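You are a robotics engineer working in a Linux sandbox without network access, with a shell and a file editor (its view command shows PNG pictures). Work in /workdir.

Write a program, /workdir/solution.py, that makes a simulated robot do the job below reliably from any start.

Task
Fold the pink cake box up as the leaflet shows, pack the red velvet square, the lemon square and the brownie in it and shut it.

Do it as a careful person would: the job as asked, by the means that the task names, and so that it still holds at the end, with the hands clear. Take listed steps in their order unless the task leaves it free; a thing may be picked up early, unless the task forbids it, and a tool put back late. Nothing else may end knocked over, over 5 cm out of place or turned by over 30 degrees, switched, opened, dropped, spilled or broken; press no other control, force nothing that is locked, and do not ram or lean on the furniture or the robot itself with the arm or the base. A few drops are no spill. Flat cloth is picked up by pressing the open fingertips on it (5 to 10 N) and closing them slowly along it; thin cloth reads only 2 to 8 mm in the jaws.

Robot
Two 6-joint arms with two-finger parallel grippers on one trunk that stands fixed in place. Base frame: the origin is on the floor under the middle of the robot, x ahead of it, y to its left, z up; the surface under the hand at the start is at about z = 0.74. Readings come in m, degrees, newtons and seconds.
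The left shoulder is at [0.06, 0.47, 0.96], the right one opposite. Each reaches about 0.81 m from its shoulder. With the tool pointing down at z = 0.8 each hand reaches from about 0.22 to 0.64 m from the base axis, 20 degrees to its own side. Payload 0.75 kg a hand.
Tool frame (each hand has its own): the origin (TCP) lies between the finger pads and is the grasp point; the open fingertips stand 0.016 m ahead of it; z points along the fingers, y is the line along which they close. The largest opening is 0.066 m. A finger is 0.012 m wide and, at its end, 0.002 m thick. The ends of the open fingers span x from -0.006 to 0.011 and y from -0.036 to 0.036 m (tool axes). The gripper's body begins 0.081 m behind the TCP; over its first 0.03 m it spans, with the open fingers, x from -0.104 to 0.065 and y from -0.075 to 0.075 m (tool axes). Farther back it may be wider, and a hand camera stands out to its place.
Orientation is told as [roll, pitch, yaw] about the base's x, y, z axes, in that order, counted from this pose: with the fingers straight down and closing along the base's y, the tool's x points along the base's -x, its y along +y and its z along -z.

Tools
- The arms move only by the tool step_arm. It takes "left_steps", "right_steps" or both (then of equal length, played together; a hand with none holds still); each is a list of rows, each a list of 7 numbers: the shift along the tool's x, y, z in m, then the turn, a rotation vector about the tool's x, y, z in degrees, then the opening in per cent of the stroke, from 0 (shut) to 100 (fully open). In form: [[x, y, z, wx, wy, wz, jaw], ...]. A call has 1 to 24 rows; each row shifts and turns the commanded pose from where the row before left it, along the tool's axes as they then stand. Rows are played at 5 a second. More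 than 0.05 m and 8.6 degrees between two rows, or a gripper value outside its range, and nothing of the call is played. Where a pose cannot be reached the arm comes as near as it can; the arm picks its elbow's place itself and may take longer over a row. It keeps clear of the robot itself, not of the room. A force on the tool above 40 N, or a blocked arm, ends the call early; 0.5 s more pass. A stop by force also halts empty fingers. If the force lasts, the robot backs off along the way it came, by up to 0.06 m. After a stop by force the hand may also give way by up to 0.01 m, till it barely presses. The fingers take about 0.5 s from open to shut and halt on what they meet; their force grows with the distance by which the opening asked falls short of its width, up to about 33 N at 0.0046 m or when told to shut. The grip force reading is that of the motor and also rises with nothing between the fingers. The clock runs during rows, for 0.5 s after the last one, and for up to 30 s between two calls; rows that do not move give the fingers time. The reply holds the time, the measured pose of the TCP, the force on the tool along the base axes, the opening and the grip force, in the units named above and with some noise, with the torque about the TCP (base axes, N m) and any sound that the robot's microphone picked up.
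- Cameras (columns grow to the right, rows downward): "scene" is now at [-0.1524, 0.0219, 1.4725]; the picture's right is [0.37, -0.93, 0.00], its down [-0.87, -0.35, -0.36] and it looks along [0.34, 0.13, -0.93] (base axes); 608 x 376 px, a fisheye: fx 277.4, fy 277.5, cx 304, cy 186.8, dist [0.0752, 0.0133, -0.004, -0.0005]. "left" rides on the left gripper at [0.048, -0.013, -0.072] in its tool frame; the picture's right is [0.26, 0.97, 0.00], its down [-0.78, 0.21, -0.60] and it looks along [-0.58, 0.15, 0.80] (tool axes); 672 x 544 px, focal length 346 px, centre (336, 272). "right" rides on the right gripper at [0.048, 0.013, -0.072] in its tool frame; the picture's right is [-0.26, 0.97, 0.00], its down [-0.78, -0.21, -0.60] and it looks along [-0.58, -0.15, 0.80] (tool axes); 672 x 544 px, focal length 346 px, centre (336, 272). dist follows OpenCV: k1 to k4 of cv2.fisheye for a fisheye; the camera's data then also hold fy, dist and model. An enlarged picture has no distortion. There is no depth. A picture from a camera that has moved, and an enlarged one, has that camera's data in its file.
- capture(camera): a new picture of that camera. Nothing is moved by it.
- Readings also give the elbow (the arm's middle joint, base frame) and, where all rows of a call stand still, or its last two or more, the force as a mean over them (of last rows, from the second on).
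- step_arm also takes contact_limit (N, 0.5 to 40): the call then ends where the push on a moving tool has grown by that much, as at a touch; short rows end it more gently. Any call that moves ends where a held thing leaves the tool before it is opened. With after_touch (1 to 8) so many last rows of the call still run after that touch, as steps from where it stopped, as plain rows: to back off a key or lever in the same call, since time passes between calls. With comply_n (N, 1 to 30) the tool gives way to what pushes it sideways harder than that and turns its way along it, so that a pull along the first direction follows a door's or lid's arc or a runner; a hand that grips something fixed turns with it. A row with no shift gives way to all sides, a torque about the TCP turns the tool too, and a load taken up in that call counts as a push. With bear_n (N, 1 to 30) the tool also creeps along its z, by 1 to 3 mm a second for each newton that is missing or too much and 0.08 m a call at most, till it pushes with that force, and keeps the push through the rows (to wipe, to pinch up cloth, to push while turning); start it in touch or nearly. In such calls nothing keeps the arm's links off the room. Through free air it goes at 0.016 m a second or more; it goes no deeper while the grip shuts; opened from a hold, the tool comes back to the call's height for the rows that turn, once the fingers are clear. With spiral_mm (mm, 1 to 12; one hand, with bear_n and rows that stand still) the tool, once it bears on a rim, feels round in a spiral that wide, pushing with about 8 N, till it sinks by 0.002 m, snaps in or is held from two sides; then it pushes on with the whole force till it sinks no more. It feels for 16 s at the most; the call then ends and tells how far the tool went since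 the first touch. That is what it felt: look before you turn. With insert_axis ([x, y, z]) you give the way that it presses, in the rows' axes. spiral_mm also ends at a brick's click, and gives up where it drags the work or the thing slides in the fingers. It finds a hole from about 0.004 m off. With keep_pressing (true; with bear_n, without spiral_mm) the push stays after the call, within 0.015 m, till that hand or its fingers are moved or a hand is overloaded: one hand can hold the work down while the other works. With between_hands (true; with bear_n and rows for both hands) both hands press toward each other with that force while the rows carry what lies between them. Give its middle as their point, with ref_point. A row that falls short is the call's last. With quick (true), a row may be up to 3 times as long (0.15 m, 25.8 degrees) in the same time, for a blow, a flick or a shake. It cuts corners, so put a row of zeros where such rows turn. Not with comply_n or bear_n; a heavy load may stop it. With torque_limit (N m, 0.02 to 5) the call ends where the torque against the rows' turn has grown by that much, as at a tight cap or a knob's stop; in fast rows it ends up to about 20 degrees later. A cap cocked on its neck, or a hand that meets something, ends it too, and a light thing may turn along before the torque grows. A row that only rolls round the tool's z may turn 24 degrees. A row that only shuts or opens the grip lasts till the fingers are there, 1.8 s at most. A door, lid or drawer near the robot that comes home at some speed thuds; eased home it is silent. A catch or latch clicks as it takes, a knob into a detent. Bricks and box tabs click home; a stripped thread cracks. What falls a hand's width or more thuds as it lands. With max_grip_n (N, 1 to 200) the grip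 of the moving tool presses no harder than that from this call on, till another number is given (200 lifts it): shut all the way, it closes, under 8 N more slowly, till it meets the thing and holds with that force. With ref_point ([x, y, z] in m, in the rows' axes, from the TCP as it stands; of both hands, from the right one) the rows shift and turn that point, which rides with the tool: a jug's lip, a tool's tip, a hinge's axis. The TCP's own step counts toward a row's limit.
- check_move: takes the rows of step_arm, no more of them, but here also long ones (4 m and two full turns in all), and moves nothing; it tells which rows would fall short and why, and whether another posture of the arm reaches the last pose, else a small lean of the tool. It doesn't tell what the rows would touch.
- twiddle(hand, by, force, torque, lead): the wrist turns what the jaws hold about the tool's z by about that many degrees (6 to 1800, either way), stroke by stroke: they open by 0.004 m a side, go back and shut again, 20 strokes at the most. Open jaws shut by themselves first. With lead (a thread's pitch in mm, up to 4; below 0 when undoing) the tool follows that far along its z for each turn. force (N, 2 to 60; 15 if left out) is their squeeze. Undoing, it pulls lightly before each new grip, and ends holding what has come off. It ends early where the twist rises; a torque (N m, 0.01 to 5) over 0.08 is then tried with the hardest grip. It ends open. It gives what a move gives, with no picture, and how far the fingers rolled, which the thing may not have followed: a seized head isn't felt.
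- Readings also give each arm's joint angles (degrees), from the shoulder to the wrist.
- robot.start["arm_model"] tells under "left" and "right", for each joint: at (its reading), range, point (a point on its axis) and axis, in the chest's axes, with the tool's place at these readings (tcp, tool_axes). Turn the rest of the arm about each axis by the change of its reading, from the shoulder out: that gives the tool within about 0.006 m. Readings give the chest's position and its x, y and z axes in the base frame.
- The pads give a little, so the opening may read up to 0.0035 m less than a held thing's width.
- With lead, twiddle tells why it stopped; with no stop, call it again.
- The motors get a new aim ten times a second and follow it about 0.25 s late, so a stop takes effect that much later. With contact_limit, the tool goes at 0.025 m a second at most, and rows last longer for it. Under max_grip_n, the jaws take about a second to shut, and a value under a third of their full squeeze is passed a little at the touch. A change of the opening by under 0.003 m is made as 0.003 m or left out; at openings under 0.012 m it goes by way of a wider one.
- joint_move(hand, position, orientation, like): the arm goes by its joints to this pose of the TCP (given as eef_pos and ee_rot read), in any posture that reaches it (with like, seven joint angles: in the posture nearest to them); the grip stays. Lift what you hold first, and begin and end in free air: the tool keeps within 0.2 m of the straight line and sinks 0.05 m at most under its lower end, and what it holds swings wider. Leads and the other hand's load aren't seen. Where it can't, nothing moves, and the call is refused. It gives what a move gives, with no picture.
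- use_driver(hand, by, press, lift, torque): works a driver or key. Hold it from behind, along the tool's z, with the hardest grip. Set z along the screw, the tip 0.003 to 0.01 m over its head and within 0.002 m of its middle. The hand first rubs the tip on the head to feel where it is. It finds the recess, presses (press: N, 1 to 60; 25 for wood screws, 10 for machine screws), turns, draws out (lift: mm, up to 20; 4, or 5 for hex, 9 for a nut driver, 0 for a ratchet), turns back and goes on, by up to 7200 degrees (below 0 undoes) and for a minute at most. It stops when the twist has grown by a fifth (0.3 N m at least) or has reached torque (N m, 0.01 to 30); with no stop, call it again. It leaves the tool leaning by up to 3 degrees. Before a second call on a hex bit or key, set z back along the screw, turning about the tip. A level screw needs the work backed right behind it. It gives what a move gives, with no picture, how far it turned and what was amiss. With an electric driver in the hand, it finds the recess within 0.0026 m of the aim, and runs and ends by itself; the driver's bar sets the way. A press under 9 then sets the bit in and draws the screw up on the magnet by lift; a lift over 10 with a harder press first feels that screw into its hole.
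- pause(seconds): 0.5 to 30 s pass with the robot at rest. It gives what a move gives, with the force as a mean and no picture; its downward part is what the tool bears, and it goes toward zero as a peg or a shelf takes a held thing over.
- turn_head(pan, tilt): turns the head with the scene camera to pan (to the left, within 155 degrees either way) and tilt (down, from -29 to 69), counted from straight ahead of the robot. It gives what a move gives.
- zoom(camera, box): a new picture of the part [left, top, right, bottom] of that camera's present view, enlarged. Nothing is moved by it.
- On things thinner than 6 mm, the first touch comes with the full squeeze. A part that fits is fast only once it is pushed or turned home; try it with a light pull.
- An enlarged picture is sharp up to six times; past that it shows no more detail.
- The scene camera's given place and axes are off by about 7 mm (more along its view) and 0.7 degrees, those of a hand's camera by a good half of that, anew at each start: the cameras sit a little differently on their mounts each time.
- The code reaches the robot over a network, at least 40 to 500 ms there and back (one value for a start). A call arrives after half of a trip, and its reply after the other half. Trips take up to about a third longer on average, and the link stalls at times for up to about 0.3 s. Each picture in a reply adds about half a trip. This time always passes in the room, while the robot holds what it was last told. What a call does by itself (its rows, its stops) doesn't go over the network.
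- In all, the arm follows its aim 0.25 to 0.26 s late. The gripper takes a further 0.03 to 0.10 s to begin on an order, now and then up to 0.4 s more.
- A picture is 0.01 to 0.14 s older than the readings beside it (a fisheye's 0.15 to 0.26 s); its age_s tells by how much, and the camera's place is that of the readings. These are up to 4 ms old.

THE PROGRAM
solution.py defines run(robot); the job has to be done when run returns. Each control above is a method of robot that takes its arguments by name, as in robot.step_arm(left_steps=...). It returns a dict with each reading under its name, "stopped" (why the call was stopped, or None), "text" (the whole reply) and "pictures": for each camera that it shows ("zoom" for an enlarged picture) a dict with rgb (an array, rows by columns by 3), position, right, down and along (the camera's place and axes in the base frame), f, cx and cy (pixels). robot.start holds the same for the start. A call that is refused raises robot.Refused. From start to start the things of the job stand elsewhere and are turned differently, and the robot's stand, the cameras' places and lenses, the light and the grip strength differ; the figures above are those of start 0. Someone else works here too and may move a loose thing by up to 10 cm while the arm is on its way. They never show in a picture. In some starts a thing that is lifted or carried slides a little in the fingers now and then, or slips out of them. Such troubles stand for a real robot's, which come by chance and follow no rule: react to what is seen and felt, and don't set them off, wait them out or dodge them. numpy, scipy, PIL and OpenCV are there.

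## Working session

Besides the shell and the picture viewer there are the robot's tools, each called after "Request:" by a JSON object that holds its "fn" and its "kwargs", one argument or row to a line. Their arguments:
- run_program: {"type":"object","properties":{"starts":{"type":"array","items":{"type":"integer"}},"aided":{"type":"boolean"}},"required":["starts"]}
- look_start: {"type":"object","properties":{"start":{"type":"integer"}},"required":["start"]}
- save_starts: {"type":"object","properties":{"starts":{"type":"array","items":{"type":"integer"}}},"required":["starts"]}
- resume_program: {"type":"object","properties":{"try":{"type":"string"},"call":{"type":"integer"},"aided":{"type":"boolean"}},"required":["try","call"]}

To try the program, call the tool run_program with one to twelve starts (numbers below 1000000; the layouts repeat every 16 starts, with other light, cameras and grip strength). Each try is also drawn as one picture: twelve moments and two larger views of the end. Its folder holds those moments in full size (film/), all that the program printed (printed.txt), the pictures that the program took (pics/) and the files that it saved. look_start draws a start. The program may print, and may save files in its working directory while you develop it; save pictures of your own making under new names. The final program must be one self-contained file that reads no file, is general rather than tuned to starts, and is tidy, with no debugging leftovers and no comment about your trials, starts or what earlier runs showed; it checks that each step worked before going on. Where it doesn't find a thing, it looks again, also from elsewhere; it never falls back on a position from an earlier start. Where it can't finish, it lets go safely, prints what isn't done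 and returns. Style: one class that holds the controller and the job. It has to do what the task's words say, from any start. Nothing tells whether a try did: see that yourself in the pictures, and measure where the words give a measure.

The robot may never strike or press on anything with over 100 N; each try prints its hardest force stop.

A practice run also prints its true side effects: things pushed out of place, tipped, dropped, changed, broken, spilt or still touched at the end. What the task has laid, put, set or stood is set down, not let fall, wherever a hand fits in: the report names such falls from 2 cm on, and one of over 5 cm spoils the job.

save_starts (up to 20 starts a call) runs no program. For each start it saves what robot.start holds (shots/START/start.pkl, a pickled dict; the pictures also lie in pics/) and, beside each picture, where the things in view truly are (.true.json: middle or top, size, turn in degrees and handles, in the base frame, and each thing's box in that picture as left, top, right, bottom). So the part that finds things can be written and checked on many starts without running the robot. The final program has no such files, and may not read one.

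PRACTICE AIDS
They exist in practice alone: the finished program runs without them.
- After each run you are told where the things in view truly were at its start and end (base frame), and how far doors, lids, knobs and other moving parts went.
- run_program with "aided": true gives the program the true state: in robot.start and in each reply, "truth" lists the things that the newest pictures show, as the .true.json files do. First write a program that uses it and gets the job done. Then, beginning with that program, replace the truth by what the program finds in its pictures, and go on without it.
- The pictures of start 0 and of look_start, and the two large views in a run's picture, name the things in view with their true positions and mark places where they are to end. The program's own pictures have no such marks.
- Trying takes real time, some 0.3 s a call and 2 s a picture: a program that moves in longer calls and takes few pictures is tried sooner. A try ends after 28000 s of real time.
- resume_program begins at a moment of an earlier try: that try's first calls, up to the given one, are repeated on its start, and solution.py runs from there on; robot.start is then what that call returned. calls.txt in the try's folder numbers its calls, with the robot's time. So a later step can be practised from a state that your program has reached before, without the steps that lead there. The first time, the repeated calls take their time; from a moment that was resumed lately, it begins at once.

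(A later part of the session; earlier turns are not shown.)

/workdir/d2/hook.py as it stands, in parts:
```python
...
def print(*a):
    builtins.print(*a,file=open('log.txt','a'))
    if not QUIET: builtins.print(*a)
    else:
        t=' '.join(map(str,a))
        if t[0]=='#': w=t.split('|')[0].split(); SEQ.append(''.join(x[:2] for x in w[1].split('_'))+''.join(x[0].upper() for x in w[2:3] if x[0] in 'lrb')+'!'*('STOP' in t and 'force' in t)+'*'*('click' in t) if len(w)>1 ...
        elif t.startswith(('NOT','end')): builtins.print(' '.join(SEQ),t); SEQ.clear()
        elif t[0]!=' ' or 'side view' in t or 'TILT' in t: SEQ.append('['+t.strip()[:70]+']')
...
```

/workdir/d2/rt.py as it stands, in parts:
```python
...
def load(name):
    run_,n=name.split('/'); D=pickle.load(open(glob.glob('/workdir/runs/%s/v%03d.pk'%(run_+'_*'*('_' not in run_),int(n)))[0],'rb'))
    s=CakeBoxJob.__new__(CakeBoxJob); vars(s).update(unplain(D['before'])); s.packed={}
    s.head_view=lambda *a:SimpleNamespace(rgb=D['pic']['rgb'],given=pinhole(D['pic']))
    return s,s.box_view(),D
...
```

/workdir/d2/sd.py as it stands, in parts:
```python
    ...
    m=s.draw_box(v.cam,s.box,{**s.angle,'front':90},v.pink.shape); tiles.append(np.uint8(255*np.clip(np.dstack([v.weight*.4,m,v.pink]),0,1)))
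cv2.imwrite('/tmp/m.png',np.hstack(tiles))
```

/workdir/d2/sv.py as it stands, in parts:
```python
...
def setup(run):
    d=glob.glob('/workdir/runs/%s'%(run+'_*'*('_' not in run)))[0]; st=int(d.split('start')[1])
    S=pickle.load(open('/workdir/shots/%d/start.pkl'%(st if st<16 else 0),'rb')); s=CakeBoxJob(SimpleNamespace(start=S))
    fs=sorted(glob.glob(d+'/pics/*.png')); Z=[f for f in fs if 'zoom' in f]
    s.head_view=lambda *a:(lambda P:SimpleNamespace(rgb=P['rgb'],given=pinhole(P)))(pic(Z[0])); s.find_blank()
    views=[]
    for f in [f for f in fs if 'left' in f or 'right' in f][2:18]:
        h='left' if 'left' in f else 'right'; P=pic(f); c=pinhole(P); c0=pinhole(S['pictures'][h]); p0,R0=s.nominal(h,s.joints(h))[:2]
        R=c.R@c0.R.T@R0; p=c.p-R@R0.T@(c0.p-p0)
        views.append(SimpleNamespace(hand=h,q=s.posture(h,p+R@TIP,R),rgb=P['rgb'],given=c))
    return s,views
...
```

Request:
{"fn": "run_program", "kwargs": {
  "starts": [100,101,102,103,104,105]
}}

```text
start 100: the program ran to its end; ended at 1364 s after 632 calls; force stops 0; side effects: none; picture: runs/145_start100/film.png
truly, at the start (base frame, m): pink cake box middle [0.344, -0.013, 0.741], turned -74.0 degrees; red velvet square middle [0.379, 0.278, 0.755], turned -54.0 degrees; pink cake box inside top [0.348, -0.012, 0.743], turned -74.0 degrees; lemon square middle [0.47, 0.243, 0.754], turned -130.0 degrees; brownie middle [0.396, -0.29, 0.752], turned 150.0 degrees; pink cake box right front ear middle [0.31, -0.152, 0.741], turned to -0.0 degrees (shut 90.0, open 0.0); pink cake box left back ear middle [0.377, 0.126, 0.741], turned to 0.0 degrees (shut 90.0, open 0.0); pink cake box right outer wall middle [0.383, -0.145, 0.741], turned to -0.0 degrees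 (shut 90.0, open 0.0); pink cake box left lid wing middle [0.449, 0.141, 0.741], turned to 0.0 degrees (shut 90.0, open 0.0); pink cake box left inner wall middle [0.287, 0.18, 0.741], turned to -0.0 degrees (shut 90.0, open 0.0); pink cake box left wall top middle [0.296, 0.15, 0.741], turned to -0.0 degrees (shut 90.0, open 0.0); pink cake box right wall top middle [0.392, -0.176, 0.741], turned to -0.0 degrees (shut 90.0, open 0.0); pink cake box left outer wall middle [0.305, 0.119, 0.741], turned to -0.0 degrees (shut 90.0, open 0.0); pink cake box front wall middle [0.274, -0.033, 0.741], turned to -0.0 degrees (shut 90.0, open 0.0); pink cake box right back ear middle [0.447, -0.111, 0.741], turned to 0.0 degrees (shut 90.0, open 0.0); pink cake box right inner wall middle [0.401, -0.206, 0.741], turned to -0.0 degrees (shut 90.0, open 0.0)
truly, at the end (base frame, m): pink cake box middle [0.371, 0.0, 0.741], turned -90.0 degrees; butter cube middle [0.315, -0.433, 0.757], turned -85.0 degrees; butter plate middle [0.315, -0.46, 0.744], turned -90.0 degrees; butter cube middle [0.315, -0.487, 0.757], turned -94.0 degrees; creaming paddle middle [0.445, -0.46, 0.786], turned 0.0 degrees; push pop lid middle [0.43, 0.473, 0.754], turned -90.0 degrees; push pop lid middle [0.52, 0.473, 0.754], turned -90.0 degrees; swirl-topped sponge middle [0.437, 0.572, 0.766], turned -90.0 degrees; pink cake box left wall top middle [0.372, 0.106, 0.8], turned to 87.6 degrees (shut 90.0, open 0.0); pink cake box left outer wall middle [0.372, 0.109, 0.771], turned to 89.5 degrees (shut 90.0, open 0.0); pink cake box left front ear middle [0.346, 0.106, 0.769], turned to 89.3 degrees (shut 90.0, open 0.0); pink cake box right wall top middle [0.37, -0.105, 0.8], turned to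 84.3 degrees (shut 90.0, open 0.0); pink cake box left inner wall middle [0.372, 0.102, 0.772], turned to 91.7 degrees (shut 90.0, open 0.0); pink cake box left lid wing middle [0.373, 0.096, 0.777], turned to 93.6 degrees (shut 90.0, open 0.0); pink cake box right outer wall middle [0.37, -0.108, 0.771], turned to 89.5 degrees (shut 90.0, open 0.0); pink cake box right front ear middle [0.345, -0.105, 0.769], turned to 89.3 degrees (shut 90.0, open 0.0)
truly, parts that move: pink cake box right front ear turns from 90 (shut) to 0 (open) degrees: -0 at the start, -1.2 to 131.1 on the way, 89.3 at the end; pink cake box left back ear turns from 90 (shut) to 0 (open) degrees: 0 at the start, -24.8 to 132.3 on the way, 89.3 at the end; pink cake box right outer wall turns from 90 (shut) to 0 (open) degrees: -0 at the start, -0.1 to 90.6 on the way, 89.5 at the end; pink cake box left lid wing turns from 90 (shut) to 0 (open) degrees: 0 at the start, 0 to 172 on the way, 93.6 at the end; pink cake box left inner wall turns from 90 (shut) to 0 (open) degrees: -0 at the start, -0 to 113 on the way, 91.7 at the end; pink cake box left wall top turns from 90 (shut) to 0 (open) degrees: -0 at the start, -1.5 to 106 on the way, 87.6 at the end; pink cake box right wall top turns from 90 (shut) to 0 (open) degrees: -0 at the start, -1.4 to 105.9 on the way, 84.3 at the end; pink cake box left outer wall turns from 90 (shut) to 0 (open) degrees: -0 at the start, -0.1 to 90.6 on the way, 89.5 at the end

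start 101: the program ran to its end; ended at 1393 s after 634 calls; force stops 1, the hardest at 40 N; side effects: none; picture: runs/145_start101/film.png
truly, at the start (base frame, m): pink cake box middle [0.335, 0.01, 0.741], turned -100.0 degrees; red velvet square middle [0.286, 0.252, 0.755], turned 4.0 degrees; pink cake box inside top [0.339, 0.009, 0.743], turned -100.0 degrees; lemon square middle [0.524, 0.233, 0.754], turned 53.0 degrees; brownie middle [0.48, -0.317, 0.752], turned -157.0 degrees; pink cake box right outer wall middle [0.312, -0.126, 0.741], turned to -0.0 degrees (shut 90.0, open 0.0); pink cake box right back ear middle [0.384, -0.124, 0.741], turned to 0.0 degrees (shut 90.0, open 0.0); pink cake box right wall top middle [0.306, -0.157, 0.741], turned to -0.0 degrees (shut 90.0, open 0.0); pink cake box left inner wall middle [0.37, 0.208, 0.741], turned to -0.0 degrees (shut 90.0, open 0.0); pink cake box left wall top middle [0.364, 0.177, 0.741], turned to -0.0 degrees (shut 90.0, open 0.0); pink cake box right front ear middle [0.244, -0.1, 0.741], turned to -0.0 degrees (shut 90.0, open 0.0); pink cake box back wall middle [0.407, -0.003, 0.741], turned to -0.0 degrees (shut 90.0, open 0.0); pink cake box left outer wall middle [0.359, 0.145, 0.741], turned to -0.0 degrees (shut 90.0, open 0.0); pink cake box right inner wall middle [0.301, -0.188, 0.741], turned to 0.0 degrees (shut 90.0, open 0.0); pink cake box right lid wing middle [0.457, -0.131, 0.741], turned to 0.0 degrees (shut 90.0, open 0.0); pink cake box front wall middle [0.264, 0.022, 0.741], turned to -0.0 degrees (shut 90.0, open 0.0)
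truly, at the end (base frame, m): pink cake box middle [0.356, -0.001, 0.741], turned -90.0 degrees; butter cube middle [0.315, -0.433, 0.757], turned -85.0 degrees; butter plate middle [0.315, -0.46, 0.744], turned -90.0 degrees; butter cube middle [0.315, -0.487, 0.757], turned -94.0 degrees; creaming paddle middle [0.445, -0.46, 0.786], turned 0.0 degrees; push pop lid middle [0.43, 0.473, 0.754], turned -90.0 degrees; swirl-topped sponge middle [0.437, 0.572, 0.766], turned -90.0 degrees; pink cake box left wall top middle [0.355, 0.105, 0.8], turned to 84.7 degrees (shut 90.0, open 0.0); pink cake box right wall top middle [0.357, -0.106, 0.8], turned to 88.9 degrees (shut 90.0, open 0.0); pink cake box left outer wall middle [0.355, 0.108, 0.771], turned to 89.5 degrees (shut 90.0, open 0.0); pink cake box left front ear middle [0.33, 0.104, 0.769], turned to 89.3 degrees (shut 90.0, open 0.0); pink cake box right outer wall middle [0.357, -0.109, 0.771], turned to 89.5 degrees (shut 90.0, open 0.0); pink cake box left inner wall middle [0.355, 0.101, 0.772], turned to 94.6 degrees (shut 90.0, open 0.0); pink cake box right front ear middle [0.331, -0.106, 0.769], turned to 89.3 degrees (shut 90.0, open 0.0); pink cake box left lid wing middle [0.357, 0.095, 0.777], turned to 93.6 degrees (shut 90.0, open 0.0); pink cake box right inner wall middle [0.357, -0.102, 0.771], turned to 90.4 degrees (shut 90.0, open 0.0)
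truly, parts that move: pink cake box right outer wall turns from 90 (shut) to 0 (open) degrees: -0 at the start, -0.1 to 90.6 on the way, 89.5 at the end; pink cake box right back ear turns from 90 (shut) to 0 (open) degrees: 0 at the start, -22.6 to 138.1 on the way, 89.3 at the end; pink cake box right wall top turns from 90 (shut) to 0 (open) degrees: -0 at the start, -1.5 to 106.3 on the way, 88.9 at the end; pink cake box left inner wall turns from 90 (shut) to 0 (open) degrees: -0 at the start, -0 to 116.1 on the way, 94.6 at the end; pink cake box left wall top turns from 90 (shut) to 0 (open) degrees: -0 at the start, -1.5 to 106.7 on the way, 84.7 at the end; pink cake box right front ear turns from 90 (shut) to 0 (open) degrees: -0 at the start, -1 to 130 on the way, 89.3 at the end; pink cake box back wall turns from 90 (shut) to 0 (open) degrees: -0 at the start, -0 to 93.5 on the way, 66.8 at the end; pink cake box left outer wall turns from 90 (shut) to 0 (open) degrees: -0 at the start, -0.1 to 90.6 on the way, 89.5 at the end
park_cake: the brownie was not between the fingers
squeeze_front: the arm was stopped: stopped in row 20 (right hand): the force on the tool passed its limit at 40 N (the readings are from after the stop); the commanded pose is now the measured one

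start 102: the program ran to its end; ended at 1344 s after 600 calls; force stops 0; side effects: none; picture: runs/145_start102/film.png
truly, at the start (base frame, m): pink cake box middle [0.334, -0.056, 0.741], turned -74.0 degrees; red velvet square middle [0.399, 0.254, 0.755], turned -17.0 degrees; pink cake box inside top [0.338, -0.055, 0.743], turned -74.0 degrees; lemon square middle [0.297, 0.242, 0.754], turned 77.0 degrees; brownie middle [0.281, -0.306, 0.752], turned -174.0 degrees; pink cake box left back ear middle [0.368, 0.083, 0.741], turned to 0.0 degrees (shut 90.0, open 0.0); pink cake box left lid wing middle [0.439, 0.098, 0.741], turned to 0.0 degrees (shut 90.0, open 0.0); pink cake box left inner wall middle [0.277, 0.137, 0.741], turned to -0.0 degrees (shut 90.0, open 0.0); pink cake box right outer wall middle [0.373, -0.188, 0.741], turned to -0.0 degrees (shut 90.0, open 0.0); pink cake box left wall top middle [0.286, 0.107, 0.741], turned to -0.0 degrees (shut 90.0, open 0.0); pink cake box right wall top middle [0.382, -0.219, 0.741], turned to -0.0 degrees (shut 90.0, open 0.0); pink cake box right inner wall middle [0.391, -0.249, 0.741], turned to 0.0 degrees (shut 90.0, open 0.0); pink cake box left outer wall middle [0.295, 0.076, 0.741], turned to -0.0 degrees (shut 90.0, open 0.0); pink cake box right back ear middle [0.438, -0.155, 0.741], turned to 0.0 degrees (shut 90.0, open 0.0); pink cake box right front ear middle [0.301, -0.195, 0.741], turned to -0.0 degrees (shut 90.0, open 0.0); pink cake box right lid wing middle [0.505, -0.128, 0.741], turned to 0.0 degrees (shut 90.0, open 0.0)
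truly, at the end (base frame, m): pink cake box middle [0.371, -0.006, 0.741], turned -90.0 degrees; push pop lid middle [0.38, 0.423, 0.754], turned -90.0 degrees; butter cube middle [0.265, -0.483, 0.757], turned -85.0 degrees; creaming paddle middle [0.395, -0.51, 0.786], turned 0.0 degrees; push pop lid middle [0.47, 0.423, 0.754], turned -90.0 degrees; swirl-topped sponge middle [0.387, 0.522, 0.766], turned -90.0 degrees; butter plate middle [0.265, -0.51, 0.744], turned -90.0 degrees; butter cube middle [0.265, -0.537, 0.757], turned -94.0 degrees; flat-topped sponge middle [0.463, 0.522, 0.761], turned -90.0 degrees; sponge board middle [0.425, 0.56, 0.744], turned -90.0 degrees; flat-topped sponge middle [0.387, 0.598, 0.761], turned -90.0 degrees; pink cake box right wall top middle [0.37, -0.111, 0.8], turned to 83.3 degrees (shut 90.0, open 0.0); pink cake box left wall top middle [0.371, 0.099, 0.8], turned to 87.3 degrees (shut 90.0, open 0.0); creaming tub lid middle [0.545, -0.515, 0.757], turned -90.0 degrees; pink cake box right outer wall middle [0.37, -0.115, 0.771], turned to 89.5 degrees (shut 90.0, open 0.0); pink cake box left outer wall middle [0.371, 0.103, 0.771], turned to 89.5 degrees (shut 90.0, open 0.0)
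truly, parts that move: pink cake box left back ear turns from 90 (shut) to 0 (open) degrees: 0 at the start, -17.9 to 132.9 on the way, 89.3 at the end; pink cake box left lid wing turns from 90 (shut) to 0 (open) degrees: 0 at the start, 0 to 172 on the way, 93.5 at the end; pink cake box left inner wall turns from 90 (shut) to 0 (open) degrees: -0 at the start, -0 to 113.5 on the way, 92 at the end; pink cake box right outer wall turns from 90 (shut) to 0 (open) degrees: -0 at the start, -0.1 to 90.6 on the way, 89.5 at the end; pink cake box left wall top turns from 90 (shut) to 0 (open) degrees: -0 at the start, -1.5 to 106.8 on the way, 87.3 at the end; pink cake box right wall top turns from 90 (shut) to 0 (open) degrees: -0 at the start, -1.4 to 106.4 on the way, 83.3 at the end; pink cake box right inner wall turns from 90 (shut) to 0 (open) degrees: 0 at the start, 0 to 113.6 on the way, 95.9 at the end; pink cake box left outer wall turns from 90 (shut) to 0 (open) degrees: -0 at the start, -0.1 to 90.6 on the way, 89.5 at the end

start 103: the program ran to its end; ended at 1418 s after 570 calls; force stops 0; side effects: none; picture: runs/145_start103/film.png
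truly, at the start (base frame, m): pink cake box middle [0.347, -0.011, 0.741], turned -82.0 degrees; red velvet square middle [0.338, 0.334, 0.755], turned 145.0 degrees; pink cake box inside top [0.351, -0.011, 0.743], turned -82.0 degrees; lemon square middle [0.418, 0.264, 0.754], turned 124.0 degrees; brownie middle [0.433, -0.307, 0.752], turned -84.0 degrees; pink cake box front wall middle [0.275, -0.021, 0.741], turned to -0.0 degrees (shut 90.0, open 0.0); pink cake box right front ear middle [0.294, -0.144, 0.741], turned to -0.0 degrees (shut 90.0, open 0.0); pink cake box right outer wall middle [0.367, -0.147, 0.741], turned to -0.0 degrees (shut 90.0, open 0.0); pink cake box right wall top middle [0.371, -0.179, 0.741], turned to -0.0 degrees (shut 90.0, open 0.0); pink cake box back wall middle [0.42, -0.001, 0.741], turned to -0.0 degrees (shut 90.0, open 0.0); pink cake box right back ear middle [0.436, -0.124, 0.741], turned to 0.0 degrees (shut 90.0, open 0.0); pink cake box left front ear middle [0.259, 0.101, 0.741], turned to -0.0 degrees (shut 90.0, open 0.0); pink cake box right inner wall middle [0.376, -0.211, 0.741], turned to 0.0 degrees (shut 90.0, open 0.0); pink cake box left outer wall middle [0.328, 0.125, 0.741], turned to -0.0 degrees (shut 90.0, open 0.0); pink cake box left back ear middle [0.401, 0.121, 0.741], turned to 0.0 degrees (shut 90.0, open 0.0); pink cake box lid middle [0.491, 0.009, 0.741], turned to -0.0 degrees (shut 90.0, open 0.0)
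truly, at the end (base frame, m): pink cake box middle [0.362, 0.0, 0.741], turned -90.0 degrees; butter cube middle [0.315, -0.433, 0.757], turned -85.0 degrees; butter plate middle [0.315, -0.46, 0.744], turned -90.0 degrees; butter cube middle [0.315, -0.487, 0.757], turned -94.0 degrees; creaming paddle middle [0.445, -0.46, 0.786], turned 0.0 degrees; push pop lid middle [0.43, 0.473, 0.754], turned -90.0 degrees; swirl-topped sponge middle [0.437, 0.572, 0.766], turned -90.0 degrees; pink cake box right wall top middle [0.362, -0.105, 0.799], turned to 94.2 degrees (shut 90.0, open 0.0); pink cake box left wall top middle [0.362, 0.105, 0.799], turned to 90.7 degrees (shut 90.0, open 0.0); pink cake box right outer wall middle [0.362, -0.109, 0.771], turned to 89.5 degrees (shut 90.0, open 0.0); pink cake box right front ear middle [0.337, -0.105, 0.769], turned to 89.3 degrees (shut 90.0, open 0.0); pink cake box left outer wall middle [0.362, 0.108, 0.771], turned to 89.5 degrees (shut 90.0, open 0.0); pink cake box right inner wall middle [0.362, -0.102, 0.771], turned to 85.1 degrees (shut 90.0, open 0.0); pink cake box left front ear middle [0.336, 0.105, 0.769], turned to 89.3 degrees (shut 90.0, open 0.0); pink cake box right lid wing middle [0.364, -0.096, 0.777], turned to 94.3 degrees (shut 90.0, open 0.0); pink cake box left inner wall middle [0.362, 0.101, 0.771], turned to 88.6 degrees (shut 90.0, open 0.0)
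truly, parts that move: pink cake box front wall turns from 90 (shut) to 0 (open) degrees: -0 at the start, -0 to 123.1 on the way, 90.5 at the end; pink cake box right front ear turns from 90 (shut) to 0 (open) degrees: -0 at the start, -0.2 to 128.7 on the way, 89.3 at the end; pink cake box right outer wall turns from 90 (shut) to 0 (open) degrees: -0 at the start, -0.1 to 90.6 on the way, 89.5 at the end; pink cake box right wall top turns from 90 (shut) to 0 (open) degrees: -0 at the start, -1.4 to 103.4 on the way, 94.2 at the end; pink cake box back wall turns from 90 (shut) to 0 (open) degrees: -0 at the start, -0 to 95.3 on the way, 69.8 at the end; pink cake box right back ear turns from 90 (shut) to 0 (open) degrees: 0 at the start, -26.9 to 131.5 on the way, 89.3 at the end; pink cake box left front ear turns from 90 (shut) to 0 (open) degrees: -0 at the start, -0.5 to 145.7 on the way, 89.3 at the end; pink cake box right inner wall turns from 90 (shut) to 0 (open) degrees: 0 at the start, 0 to 116.9 on the way, 85.1 at the end

start 104: the program ran to its end; ended at 1247 s after 529 calls; force stops 0; side effects: none; picture: runs/145_start104/film.png
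truly, at the start (base frame, m): pink cake box middle [0.413, -0.035, 0.741], turned -80.0 degrees; red velvet square middle [0.308, 0.24, 0.755], turned 134.0 degrees; pink cake box inside top [0.417, -0.034, 0.743], turned -80.0 degrees; lemon square middle [0.501, 0.222, 0.754], turned 172.0 degrees; brownie middle [0.337, -0.419, 0.752], turned 106.0 degrees; pink cake box right front ear middle [0.365, -0.169, 0.741], turned to -0.0 degrees (shut 90.0, open 0.0); pink cake box front wall middle [0.341, -0.048, 0.741], turned to -0.0 degrees (shut 90.0, open 0.0); pink cake box left front ear middle [0.32, 0.074, 0.741], turned to -0.0 degrees (shut 90.0, open 0.0); pink cake box right outer wall middle [0.438, -0.17, 0.741], turned to -0.0 degrees (shut 90.0, open 0.0); pink cake box left outer wall middle [0.388, 0.1, 0.741], turned to -0.0 degrees (shut 90.0, open 0.0); pink cake box left wall top middle [0.382, 0.132, 0.741], turned to -0.0 degrees (shut 90.0, open 0.0); pink cake box left inner wall middle [0.376, 0.163, 0.741], turned to -0.0 degrees (shut 90.0, open 0.0); pink cake box right wall top middle [0.444, -0.202, 0.741], turned to -0.0 degrees (shut 90.0, open 0.0); pink cake box right inner wall middle [0.45, -0.233, 0.741], turned to 0.0 degrees (shut 90.0, open 0.0); pink cake box left back ear middle [0.461, 0.1, 0.741], turned to 0.0 degrees (shut 90.0, open 0.0); pink cake box right back ear middle [0.506, -0.143, 0.741], turned to 0.0 degrees (shut 90.0, open 0.0)
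truly, at the end (base frame, m): pink cake box middle [0.36, -0.003, 0.741], turned -89.0 degrees; push pop lid middle [0.43, 0.373, 0.754], turned -90.0 degrees; swirl-topped sponge middle [0.437, 0.472, 0.766], turned -90.0 degrees; butter cube middle [0.315, -0.533, 0.757], turned -85.0 degrees; push pop lid middle [0.52, 0.373, 0.754], turned -90.0 degrees; butter plate middle [0.315, -0.56, 0.744], turned -90.0 degrees; flat-topped sponge middle [0.513, 0.472, 0.761], turned -90.0 degrees; flat-topped sponge middle [0.437, 0.548, 0.761], turned -90.0 degrees; butter cube middle [0.315, -0.587, 0.757], turned -94.0 degrees; creaming paddle middle [0.445, -0.56, 0.786], turned 0.0 degrees; sponge board middle [0.475, 0.51, 0.744], turned -90.0 degrees; pink cake box left wall top middle [0.357, 0.102, 0.8], turned to 87.2 degrees (shut 90.0, open 0.0); pink cake box right wall top middle [0.362, -0.108, 0.8], turned to 87.1 degrees (shut 90.0, open 0.0); pink cake box left outer wall middle [0.357, 0.105, 0.771], turned to 89.5 degrees (shut 90.0, open 0.0); pink cake box left front ear middle [0.332, 0.101, 0.769], turned to 89.3 degrees (shut 90.0, open 0.0); pink cake box left inner wall middle [0.357, 0.098, 0.772], turned to 92.0 degrees (shut 90.0, open 0.0)
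truly, parts that move: pink cake box right front ear turns from 90 (shut) to 0 (open) degrees: -0 at the start, -1.5 to 128.8 on the way, 89.3 at the end; pink cake box front wall turns from 90 (shut) to 0 (open) degrees: -0 at the start, -0 to 121.9 on the way, 90.5 at the end; pink cake box left front ear turns from 90 (shut) to 0 (open) degrees: -0 at the start, -0 to 138.8 on the way, 89.3 at the end; pink cake box right outer wall turns from 90 (shut) to 0 (open) degrees: -0 at the start, -0.1 to 90.6 on the way, 89.5 at the end; pink cake box left outer wall turns from 90 (shut) to 0 (open) degrees: -0 at the start, -0.1 to 90.6 on the way, 89.5 at the end; pink cake box left wall top turns from 90 (shut) to 0 (open) degrees: -0 at the start, -1.5 to 107.1 on the way, 87.2 at the end; pink cake box left inner wall turns from 90 (shut) to 0 (open) degrees: -0 at the start, -0 to 119.3 on the way, 92 at the end; pink cake box right wall top turns from 90 (shut) to 0 (open) degrees: -0 at the start, -1.5 to 106.3 on the way, 87.1 at the end

start 105: the program ran to its end; ended at 1436 s after 665 calls; force stops 0; side effects: none; picture: runs/145_start105/film.png
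truly, at the start (base frame, m): pink cake box middle [0.342, 0.0, 0.741], turned -70.0 degrees; red velvet square middle [0.431, 0.288, 0.755], turned -36.0 degrees; pink cake box inside top [0.346, 0.001, 0.743], turned -70.0 degrees; lemon square middle [0.355, 0.249, 0.754], turned 86.0 degrees; brownie middle [0.306, -0.29, 0.752], turned -101.0 degrees; pink cake box right front ear middle [0.318, -0.141, 0.741], turned to -0.0 degrees (shut 90.0, open 0.0); pink cake box right outer wall middle [0.39, -0.13, 0.741], turned to -0.0 degrees (shut 90.0, open 0.0); pink cake box right wall top middle [0.401, -0.16, 0.741], turned to -0.0 degrees (shut 90.0, open 0.0); pink cake box right inner wall middle [0.412, -0.189, 0.741], turned to -0.0 degrees (shut 90.0, open 0.0); pink cake box front wall middle [0.274, -0.026, 0.741], turned to -0.0 degrees (shut 90.0, open 0.0); pink cake box right back ear middle [0.452, -0.092, 0.741], turned to 0.0 degrees (shut 90.0, open 0.0); pink cake box left wall top middle [0.284, 0.159, 0.741], turned to -0.0 degrees (shut 90.0, open 0.0); pink cake box left outer wall middle [0.295, 0.129, 0.741], turned to -0.0 degrees (shut 90.0, open 0.0); pink cake box left back ear middle [0.366, 0.14, 0.741], turned to 0.0 degrees (shut 90.0, open 0.0); pink cake box left inner wall middle [0.273, 0.188, 0.741], turned to -0.0 degrees (shut 90.0, open 0.0); pink cake box left front ear middle [0.233, 0.091, 0.741], turned to -0.0 degrees (shut 90.0, open 0.0)
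truly, at the end (base frame, m): pink cake box middle [0.373, 0.008, 0.741], turned -92.0 degrees; butter cube middle [0.315, -0.433, 0.757], turned -85.0 degrees; butter plate middle [0.315, -0.46, 0.744], turned -90.0 degrees; butter cube middle [0.315, -0.487, 0.757], turned -94.0 degrees; creaming paddle middle [0.445, -0.46, 0.786], turned 0.0 degrees; push pop lid middle [0.43, 0.473, 0.754], turned -90.0 degrees; swirl-topped sponge middle [0.437, 0.572, 0.766], turned -90.0 degrees; pink cake box left wall top middle [0.376, 0.113, 0.799], turned to 92.7 degrees (shut 90.0, open 0.0); pink cake box left outer wall middle [0.376, 0.117, 0.771], turned to 89.5 degrees (shut 90.0, open 0.0); pink cake box left front ear middle [0.35, 0.114, 0.769], turned to 89.3 degrees (shut 90.0, open 0.0); pink cake box left inner wall middle [0.375, 0.11, 0.771], turned to 86.6 degrees (shut 90.0, open 0.0); pink cake box left lid wing middle [0.377, 0.104, 0.777], turned to 93.5 degrees (shut 90.0, open 0.0); pink cake box right wall top middle [0.37, -0.097, 0.8], turned to 84.8 degrees (shut 90.0, open 0.0); pink cake box right outer wall middle [0.369, -0.1, 0.771], turned to 89.5 degrees (shut 90.0, open 0.0); pink cake box right front ear middle [0.344, -0.096, 0.769], turned to 89.3 degrees (shut 90.0, open 0.0); pink cake box right inner wall middle [0.37, -0.093, 0.772], turned to 94.5 degrees (shut 90.0, open 0.0)
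truly, parts that move: pink cake box right front ear turns from 90 (shut) to 0 (open) degrees: -0 at the start, -0.4 to 129.7 on the way, 89.3 at the end; pink cake box right outer wall turns from 90 (shut) to 0 (open) degrees: -0 at the start, -0.1 to 90.6 on the way, 89.5 at the end; pink cake box right wall top turns from 90 (shut) to 0 (open) degrees: -0 at the start, -1.4 to 104.8 on the way, 84.8 at the end; pink cake box right inner wall turns from 90 (shut) to 0 (open) degrees: -0 at the start, -0 to 118.6 on the way, 94.5 at the end; pink cake box front wall turns from 90 (shut) to 0 (open) degrees: -0 at the start, -0 to 122.9 on the way, 90.5 at the end; pink cake box right back ear turns from 90 (shut) to 0 (open) degrees: 0 at the start, -25.5 to 134.2 on the way, 89.3 at the end; pink cake box left wall top turns from 90 (shut) to 0 (open) degrees: -0 at the start, -1.4 to 104.9 on the way, 92.7 at the end; pink cake box left outer wall turns from 90 (shut) to 0 (open) degrees: -0 at the start, -0.1 to 90.5 on the way, 89.5 at the end
park_cake: the brownie was not between the fingers
pack_cake: the lemon square was not between the fingers
```

View /workdir/runs/145_start101/film.png

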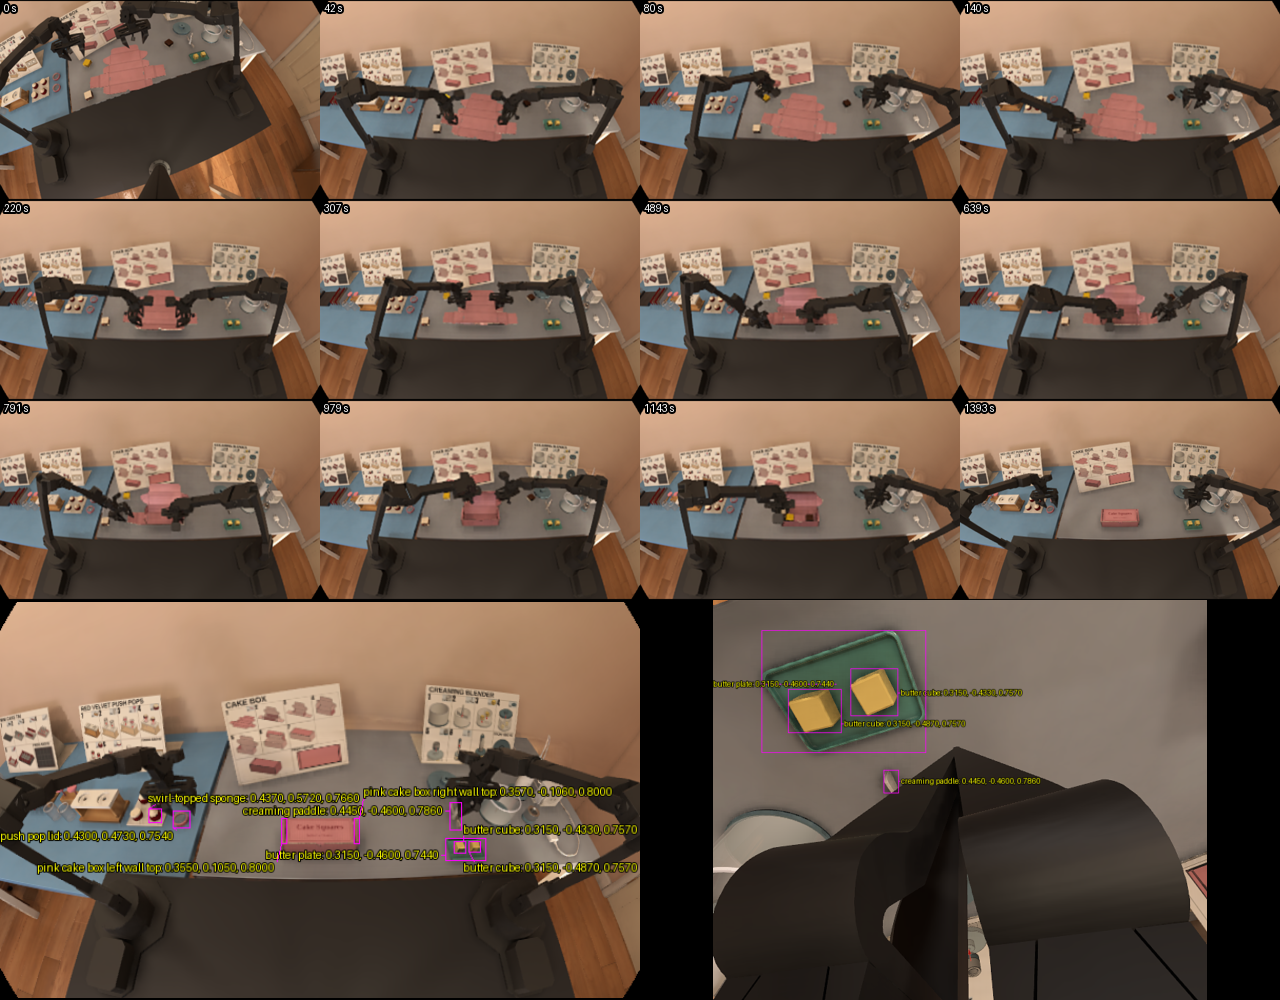

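```bash
cd /workdir && ls runs/145_start101 runs/145_start101/film; ls runs/145_start101/pics | tail -8
```

```text
runs/145_start101:
calls.txt
film
film.png
pics
printed.txt
solution.py

runs/145_start101/film:
00_0s.png
01_42s.png
02_80s.png
03_140s.png
04_220s.png
05_307s.png
06_489s.png
07_639s.png
08_791s.png
09_979s.png
10_1143s.png
11_1393s.png
683_zoom.json
683_zoom.png
685_left.json
685_left.png
693_zoom.json
693_zoom.png
695_left.json
695_left.png
```

```bash
cd /workdir && cat > d2/endv.py <<'E'
"""endv.py RUN: for each start, the last zoom before shutting (cakes in the box) is hard to name, so: last side view + last head zoom"""
import sys,glob,os,cv2,numpy as np
rows=[]
for d in sorted(glob.glob('/workdir/runs/%s_start*'%sys.argv[1])):
    P=sorted(glob.glob(d+'/pics/*.png'),key=lambda f:int(os.path.basename(f).split('_')[0]))
    L=[f for f in P if f.endswith('left.png')]; Z=[f for f in P if f.endswith('zoom.png')]
    n=lambda f:int(os.path.basename(f).split('_')[0])
    k=1
    while k<len(L) and n(L[-k])-n(L[-k-1])<22: k+=1
    before=[f for f in Z if n(f)<n(L[-k])][-2]
    a=cv2.imread(L[-1])[60:460,136:536]; b=cv2.imread(before); h=b.shape[0]; b=b[h//8:-h//8,h//8:-h//8]
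    t=np.vstack([cv2.resize(x,(250,250),interpolation=cv2.INTER_AREA) for x in(b,a)]); cv2.putText(t,d.split('start')[1],(3,16),0,.55,(255,255,255),2); rows.append(t)
cv2.imwrite('/tmp/m.png',np.hstack(rows))
E
python3 d2/endv.py 145
```

```text
(no output)
```

View /tmp/m.png

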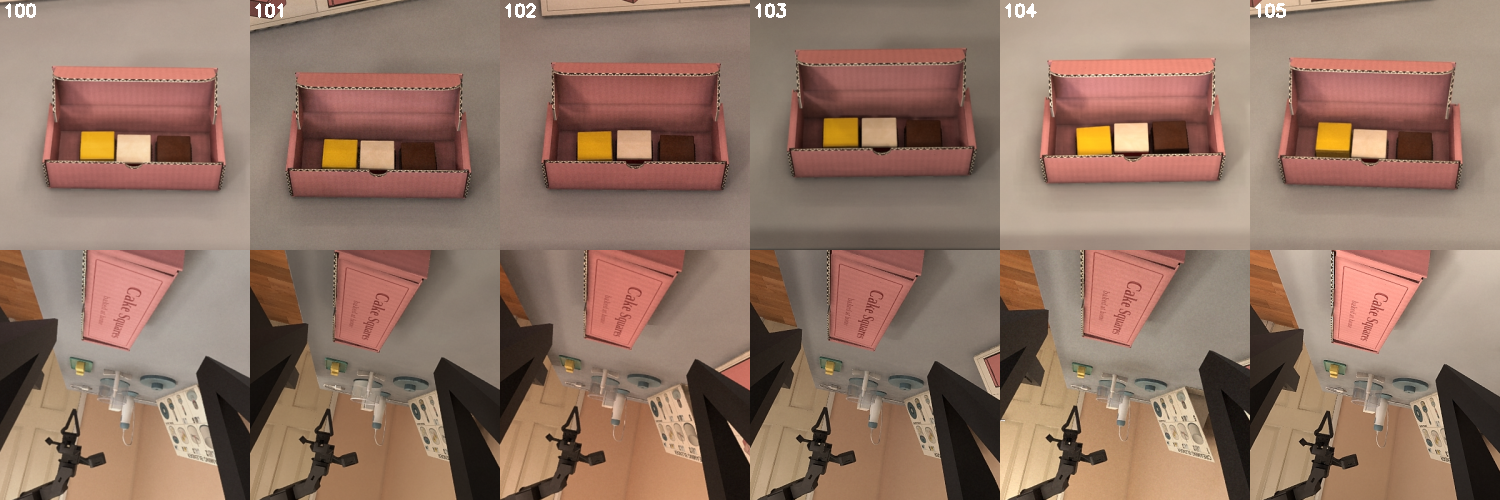

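```bash
cd /workdir && python3 - <<'E'
import cv2,glob,os,numpy as np
out=[]
for s in (101,103):
    L=sorted(glob.glob('runs/145_start%d/pics/*left.png'%s),key=lambda f:int(os.path.basename(f).split('_')[0]))
    a=cv2.imread(L[-1])[0:240,230:490]; out.append(cv2.resize(a[::-1,::-1],None,fx=2.2,fy=2.2,interpolation=cv2.INTER_CUBIC))
cv2.imwrite('/tmp/m.png',np.hstack(out))
E
grep -h "back wall" runs/142_start*/printed.txt | head -3; ls runs/142_start44 | head; python3 - <<'E'
import pickle,glob,os
from types import SimpleNamespace
for d in sorted(glob.glob('/workdir/runs/142_start*'))[:8]:
    out=[]
    for f in sorted(glob.glob(d+'/[vh]*.pk'),key=lambda f:int(os.path.basename(f)[1:-3])):
        S=pickle.load(open(f,'rb'))
        for t in S['truth'] or []:
            if t['name']=='pink cake box back wall': out.append('%s:%s=%.0f'%(os.path.basename(f)[1:-3],S['tag'][:9],t['now']))
    print(d[-2:],out[-4:])
E
```

```text
c052.pk
c121.pk
calls.txt
film
film.png
h055.pk
h061.pk
h067.pk
h071.pk
h091.pk
44 []
45 []
46 ['116:park_cake=-0']
47 []
48 []
49 []
50 []
51 ['055:park_cake=-0', '583:shut_lid=91', '593:press_lid=91']
```

View /tmp/m.png

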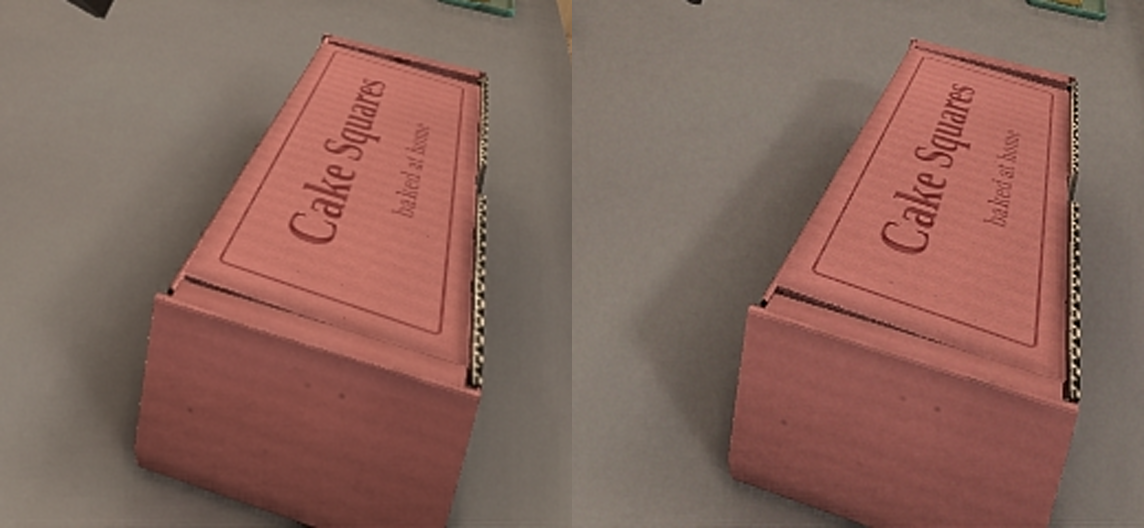

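```bash
cd /workdir; cp -r src src_145
```

```text
(no output)
```

Request:
{"fn": "run_program", "kwargs": {
  "starts": [106,107,108,109,110,111,112,113,114,115]
}}

```text
start 106: the program ran to its end; ended at 1308 s after 613 calls; force stops 1, the hardest at 40 N; side effects: none; picture: runs/146_start106/film.png
truly, at the start (base frame, m): pink cake box middle [0.303, 0.033, 0.741], turned -88.0 degrees; red velvet square middle [0.379, 0.292, 0.755], turned -137.0 degrees; pink cake box inside top [0.307, 0.033, 0.743], turned -88.0 degrees; lemon square middle [0.563, 0.298, 0.754], turned 59.0 degrees; brownie middle [0.319, -0.297, 0.752], turned 73.0 degrees; pink cake box right back ear middle [0.379, -0.088, 0.741], turned to 0.0 degrees (shut 90.0, open 0.0); pink cake box right outer wall middle [0.308, -0.104, 0.741], turned to -0.0 degrees (shut 90.0, open 0.0); pink cake box right wall top middle [0.309, -0.137, 0.741], turned to -0.0 degrees (shut 90.0, open 0.0); pink cake box back wall middle [0.376, 0.036, 0.741], turned to -0.0 degrees (shut 90.0, open 0.0); pink cake box right lid wing middle [0.451, -0.08, 0.741], turned to 0.0 degrees (shut 90.0, open 0.0); pink cake box right inner wall middle [0.31, -0.168, 0.741], turned to 0.0 degrees (shut 90.0, open 0.0); pink cake box right front ear middle [0.236, -0.093, 0.741], turned to -0.0 degrees (shut 90.0, open 0.0); pink cake box lid middle [0.448, 0.038, 0.741], turned to -0.0 degrees (shut 90.0, open 0.0); pink cake box left back ear middle [0.371, 0.159, 0.741], turned to 0.0 degrees (shut 90.0, open 0.0); pink cake box front wall middle [0.231, 0.031, 0.741], turned to -0.0 degrees (shut 90.0, open 0.0); pink cake box left wall top middle [0.298, 0.203, 0.741],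 turned to -0.0 degrees (shut 90.0, open 0.0)
truly, at the end (base frame, m): pink cake box middle [0.362, 0.002, 0.741], turned -92.0 degrees; butter cube middle [0.315, -0.433, 0.757], turned -85.0 degrees; butter plate middle [0.315, -0.46, 0.744], turned -90.0 degrees; butter cube middle [0.315, -0.487, 0.757], turned -94.0 degrees; creaming paddle middle [0.445, -0.46, 0.786], turned 0.0 degrees; push pop lid middle [0.43, 0.473, 0.754], turned -90.0 degrees; swirl-topped sponge middle [0.437, 0.572, 0.766], turned -90.0 degrees; pink cake box left wall top middle [0.366, 0.107, 0.799], turned to 94.7 degrees (shut 90.0, open 0.0); pink cake box right wall top middle [0.359, -0.103, 0.8], turned to 83.1 degrees (shut 90.0, open 0.0); pink cake box left outer wall middle [0.366, 0.111, 0.771], turned to 89.5 degrees (shut 90.0, open 0.0); pink cake box left front ear middle [0.34, 0.108, 0.769], turned to 89.3 degrees (shut 90.0, open 0.0); pink cake box left inner wall middle [0.366, 0.103, 0.771], turned to 84.6 degrees (shut 90.0, open 0.0); pink cake box right outer wall middle [0.358, -0.106, 0.771], turned to 89.6 degrees (shut 90.0, open 0.0); pink cake box left lid wing middle [0.367, 0.098, 0.777], turned to 93.4 degrees (shut 90.0, open 0.0); pink cake box right front ear middle [0.333, -0.102, 0.769], turned to 89.3 degrees (shut 90.0, open 0.0); pink cake box right inner wall middle [0.359, -0.099, 0.772], turned to 96.1 degrees (shut 90.0, open 0.0)
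truly, parts that move: pink cake box right back ear turns from 90 (shut) to 0 (open) degrees: 0 at the start, -18.7 to 132.5 on the way, 89.3 at the end; pink cake box right outer wall turns from 90 (shut) to 0 (open) degrees: -0 at the start, -0.1 to 90.6 on the way, 89.6 at the end; pink cake box right wall top turns from 90 (shut) to 0 (open) degrees: -0 at the start, -1.4 to 105.2 on the way, 83.1 at the end; pink cake box back wall turns from 90 (shut) to 0 (open) degrees: -0 at the start, -0 to 97.3 on the way, 66.6 at the end; pink cake box right lid wing turns from 90 (shut) to 0 (open) degrees: 0 at the start, -17.3 to 172 on the way, 93.6 at the end; pink cake box right inner wall turns from 90 (shut) to 0 (open) degrees: 0 at the start, 0 to 115.5 on the way, 96.1 at the end; pink cake box right front ear turns from 90 (shut) to 0 (open) degrees: -0 at the start, -2.3 to 127.6 on the way, 89.3 at the end; pink cake box lid turns from 90 (shut) to 0 (open) degrees: -0 at the start, -0.1 to 91.5 on the way, 91.5 at the end
prise_front: the arm was stopped: stopped in row 2 (left hand): the force on the tool passed its limit at 40 N (the readings are from after the stop); the commanded pose is now the measured one
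pack_cake: the lemon square was not between the fingers

start 107: the program ran to its end; ended at 1634 s after 650 calls; force stops 0; side effects: none; picture: runs/146_start107/film.png
truly, at the start (base frame, m): pink cake box middle [0.319, -0.016, 0.741], turned -82.0 degrees; red velvet square middle [0.329, 0.267, 0.755], turned -53.0 degrees; pink cake box inside top [0.323, -0.016, 0.743], turned -82.0 degrees; lemon square middle [0.465, 0.267, 0.754], turned 84.0 degrees; brownie middle [0.424, -0.316, 0.752], turned -95.0 degrees; pink cake box left inner wall middle [0.291, 0.183, 0.741], turned to -0.0 degrees (shut 90.0, open 0.0); pink cake box left lid wing middle [0.445, 0.12, 0.741], turned to 0.0 degrees (shut 90.0, open 0.0); push pop lid middle [0.38, 0.423, 0.754], turned -90.0 degrees; pink cake box left back ear middle [0.373, 0.116, 0.741], turned to 0.0 degrees (shut 90.0, open 0.0); pink cake box left wall top middle [0.296, 0.152, 0.741], turned to -0.0 degrees (shut 90.0, open 0.0); push pop lid middle [0.47, 0.423, 0.754], turned -90.0 degrees; pink cake box left outer wall middle [0.3, 0.12, 0.741], turned to -0.0 degrees (shut 90.0, open 0.0); pink cake box right outer wall middle [0.338, -0.152, 0.741], turned to -0.0 degrees (shut 90.0, open 0.0); pink cake box right wall top middle [0.343, -0.184, 0.741], turned to -0.0 degrees (shut 90.0, open 0.0); pink cake box right front ear middle [0.266, -0.149, 0.741], turned to -0.0 degrees (shut 90.0, open 0.0); pink cake box right back ear middle [0.407, -0.129, 0.741], turned to 0.0 degrees (shut 90.0, open 0.0)
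truly, at the end (base frame, m): pink cake box middle [0.358, -0.007, 0.741], turned -88.0 degrees; push pop lid middle [0.38, 0.423, 0.754], turned -90.0 degrees; butter cube middle [0.265, -0.483, 0.757], turned -85.0 degrees; creaming paddle middle [0.395, -0.51, 0.786], turned 0.0 degrees; push pop lid middle [0.47, 0.423, 0.754], turned -90.0 degrees; swirl-topped sponge middle [0.387, 0.522, 0.766], turned -90.0 degrees; butter plate middle [0.265, -0.51, 0.744], turned -90.0 degrees; butter cube middle [0.265, -0.537, 0.757], turned -94.0 degrees; flat-topped sponge middle [0.463, 0.522, 0.761], turned -90.0 degrees; sponge board middle [0.425, 0.56, 0.744], turned -90.0 degrees; flat-topped sponge middle [0.387, 0.598, 0.761], turned -90.0 degrees; pink cake box right wall top middle [0.361, -0.112, 0.8], turned to 88.0 degrees (shut 90.0, open 0.0); pink cake box left wall top middle [0.356, 0.098, 0.799], turned to 92.6 degrees (shut 90.0, open 0.0); pink cake box right outer wall middle [0.361, -0.115, 0.771], turned to 89.5 degrees (shut 90.0, open 0.0); pink cake box right front ear middle [0.336, -0.112, 0.769], turned to 89.3 degrees (shut 90.0, open 0.0); swirl-topped sponge middle [0.463, 0.598, 0.766], turned -90.0 degrees
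truly, parts that move: pink cake box left inner wall turns from 90 (shut) to 0 (open) degrees: -0 at the start, -0 to 116.6 on the way, 86.7 at the end; pink cake box left lid wing turns from 90 (shut) to 0 (open) degrees: 0 at the start, 0 to 172 on the way, 94.4 at the end; pink cake box left back ear turns from 90 (shut) to 0 (open) degrees: 0 at the start, -26 to 128.6 on the way, 89.3 at the end; pink cake box left wall top turns from 90 (shut) to 0 (open) degrees: -0 at the start, -1.1 to 104.7 on the way, 92.6 at the end; pink cake box left outer wall turns from 90 (shut) to 0 (open) degrees: -0 at the start, -0.1 to 90.6 on the way, 89.5 at the end; pink cake box right outer wall turns from 90 (shut) to 0 (open) degrees: -0 at the start, -0.1 to 90.6 on the way, 89.5 at the end; pink cake box right wall top turns from 90 (shut) to 0 (open) degrees: -0 at the start, -1.5 to 104.3 on the way, 88 at the end; pink cake box right front ear turns from 90 (shut) to 0 (open) degrees: -0 at the start, -0 to 133.6 on the way, 89.3 at the end
park_cake: the red velvet square was not between the fingers

start 108: the program ran to its end; ended at 1379 s after 639 calls; force stops 0; side effects: none; picture: runs/146_start108/film.png
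truly, at the start (base frame, m): pink cake box middle [0.322, -0.063, 0.741], turned -51.0 degrees; red velvet square middle [0.284, 0.225, 0.755], turned 105.0 degrees; pink cake box inside top [0.326, -0.061, 0.743], turned -51.0 degrees; lemon square middle [0.474, 0.258, 0.754], turned -20.0 degrees; brownie middle [0.246, -0.279, 0.752], turned -2.0 degrees; pink cake box right outer wall middle [0.409, -0.17, 0.741], turned to -0.0 degrees (shut 90.0, open 0.0); pink cake box right wall top middle [0.43, -0.195, 0.741], turned to -0.0 degrees (shut 90.0, open 0.0); pink cake box right front ear middle [0.345, -0.204, 0.741], turned to -0.0 degrees (shut 90.0, open 0.0); pink cake box right back ear middle [0.456, -0.114, 0.741], turned to 0.0 degrees (shut 90.0, open 0.0); pink cake box right inner wall middle [0.45, -0.219, 0.741], turned to 0.0 degrees (shut 90.0, open 0.0); pink cake box left lid wing middle [0.359, 0.119, 0.741], turned to 0.0 degrees (shut 90.0, open 0.0); pink cake box left back ear middle [0.299, 0.078, 0.741], turned to 0.0 degrees (shut 90.0, open 0.0); pink cake box front wall middle [0.266, -0.109, 0.741], turned to -0.0 degrees (shut 90.0, open 0.0); pink cake box back wall middle [0.379, -0.017, 0.741], turned to -0.0 degrees (shut 90.0, open 0.0); pink cake box right lid wing middle [0.508, -0.064, 0.741], turned to 0.0 degrees (shut 90.0, open 0.0); pink cake box left outer wall middle [0.236, 0.043, 0.741], turned to -0.0 degrees (shut 90.0, open 0.0)
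truly, at the end (base frame, m): pink cake box middle [0.373, -0.002, 0.742], turned -89.0 degrees; push pop lid middle [0.38, 0.423, 0.754], turned -90.0 degrees; butter cube middle [0.265, -0.483, 0.757], turned -85.0 degrees; creaming paddle middle [0.395, -0.51, 0.786], turned 0.0 degrees; push pop lid middle [0.47, 0.423, 0.754], turned -90.0 degrees; swirl-topped sponge middle [0.387, 0.522, 0.766], turned -90.0 degrees; butter plate middle [0.265, -0.51, 0.744], turned -90.0 degrees; butter cube middle [0.265, -0.537, 0.757], turned -94.0 degrees; flat-topped sponge middle [0.463, 0.522, 0.761], turned -90.0 degrees; sponge board middle [0.425, 0.56, 0.744], turned -90.0 degrees; flat-topped sponge middle [0.387, 0.598, 0.761], turned -90.0 degrees; pink cake box left wall top middle [0.371, 0.104, 0.799], turned to 94.9 degrees (shut 90.0, open 0.0); pink cake box right wall top middle [0.376, -0.107, 0.8], turned to 87.7 degrees (shut 90.0, open 0.0); pink cake box left outer wall middle [0.371, 0.107, 0.771], turned to 89.5 degrees (shut 90.0, open 0.0); pink cake box right front ear middle [0.351, -0.107, 0.769], turned to 89.3 degrees (shut 90.0, open 0.0); pink cake box right outer wall middle [0.376, -0.11, 0.771], turned to 89.5 degrees (shut 90.0, open 0.0)
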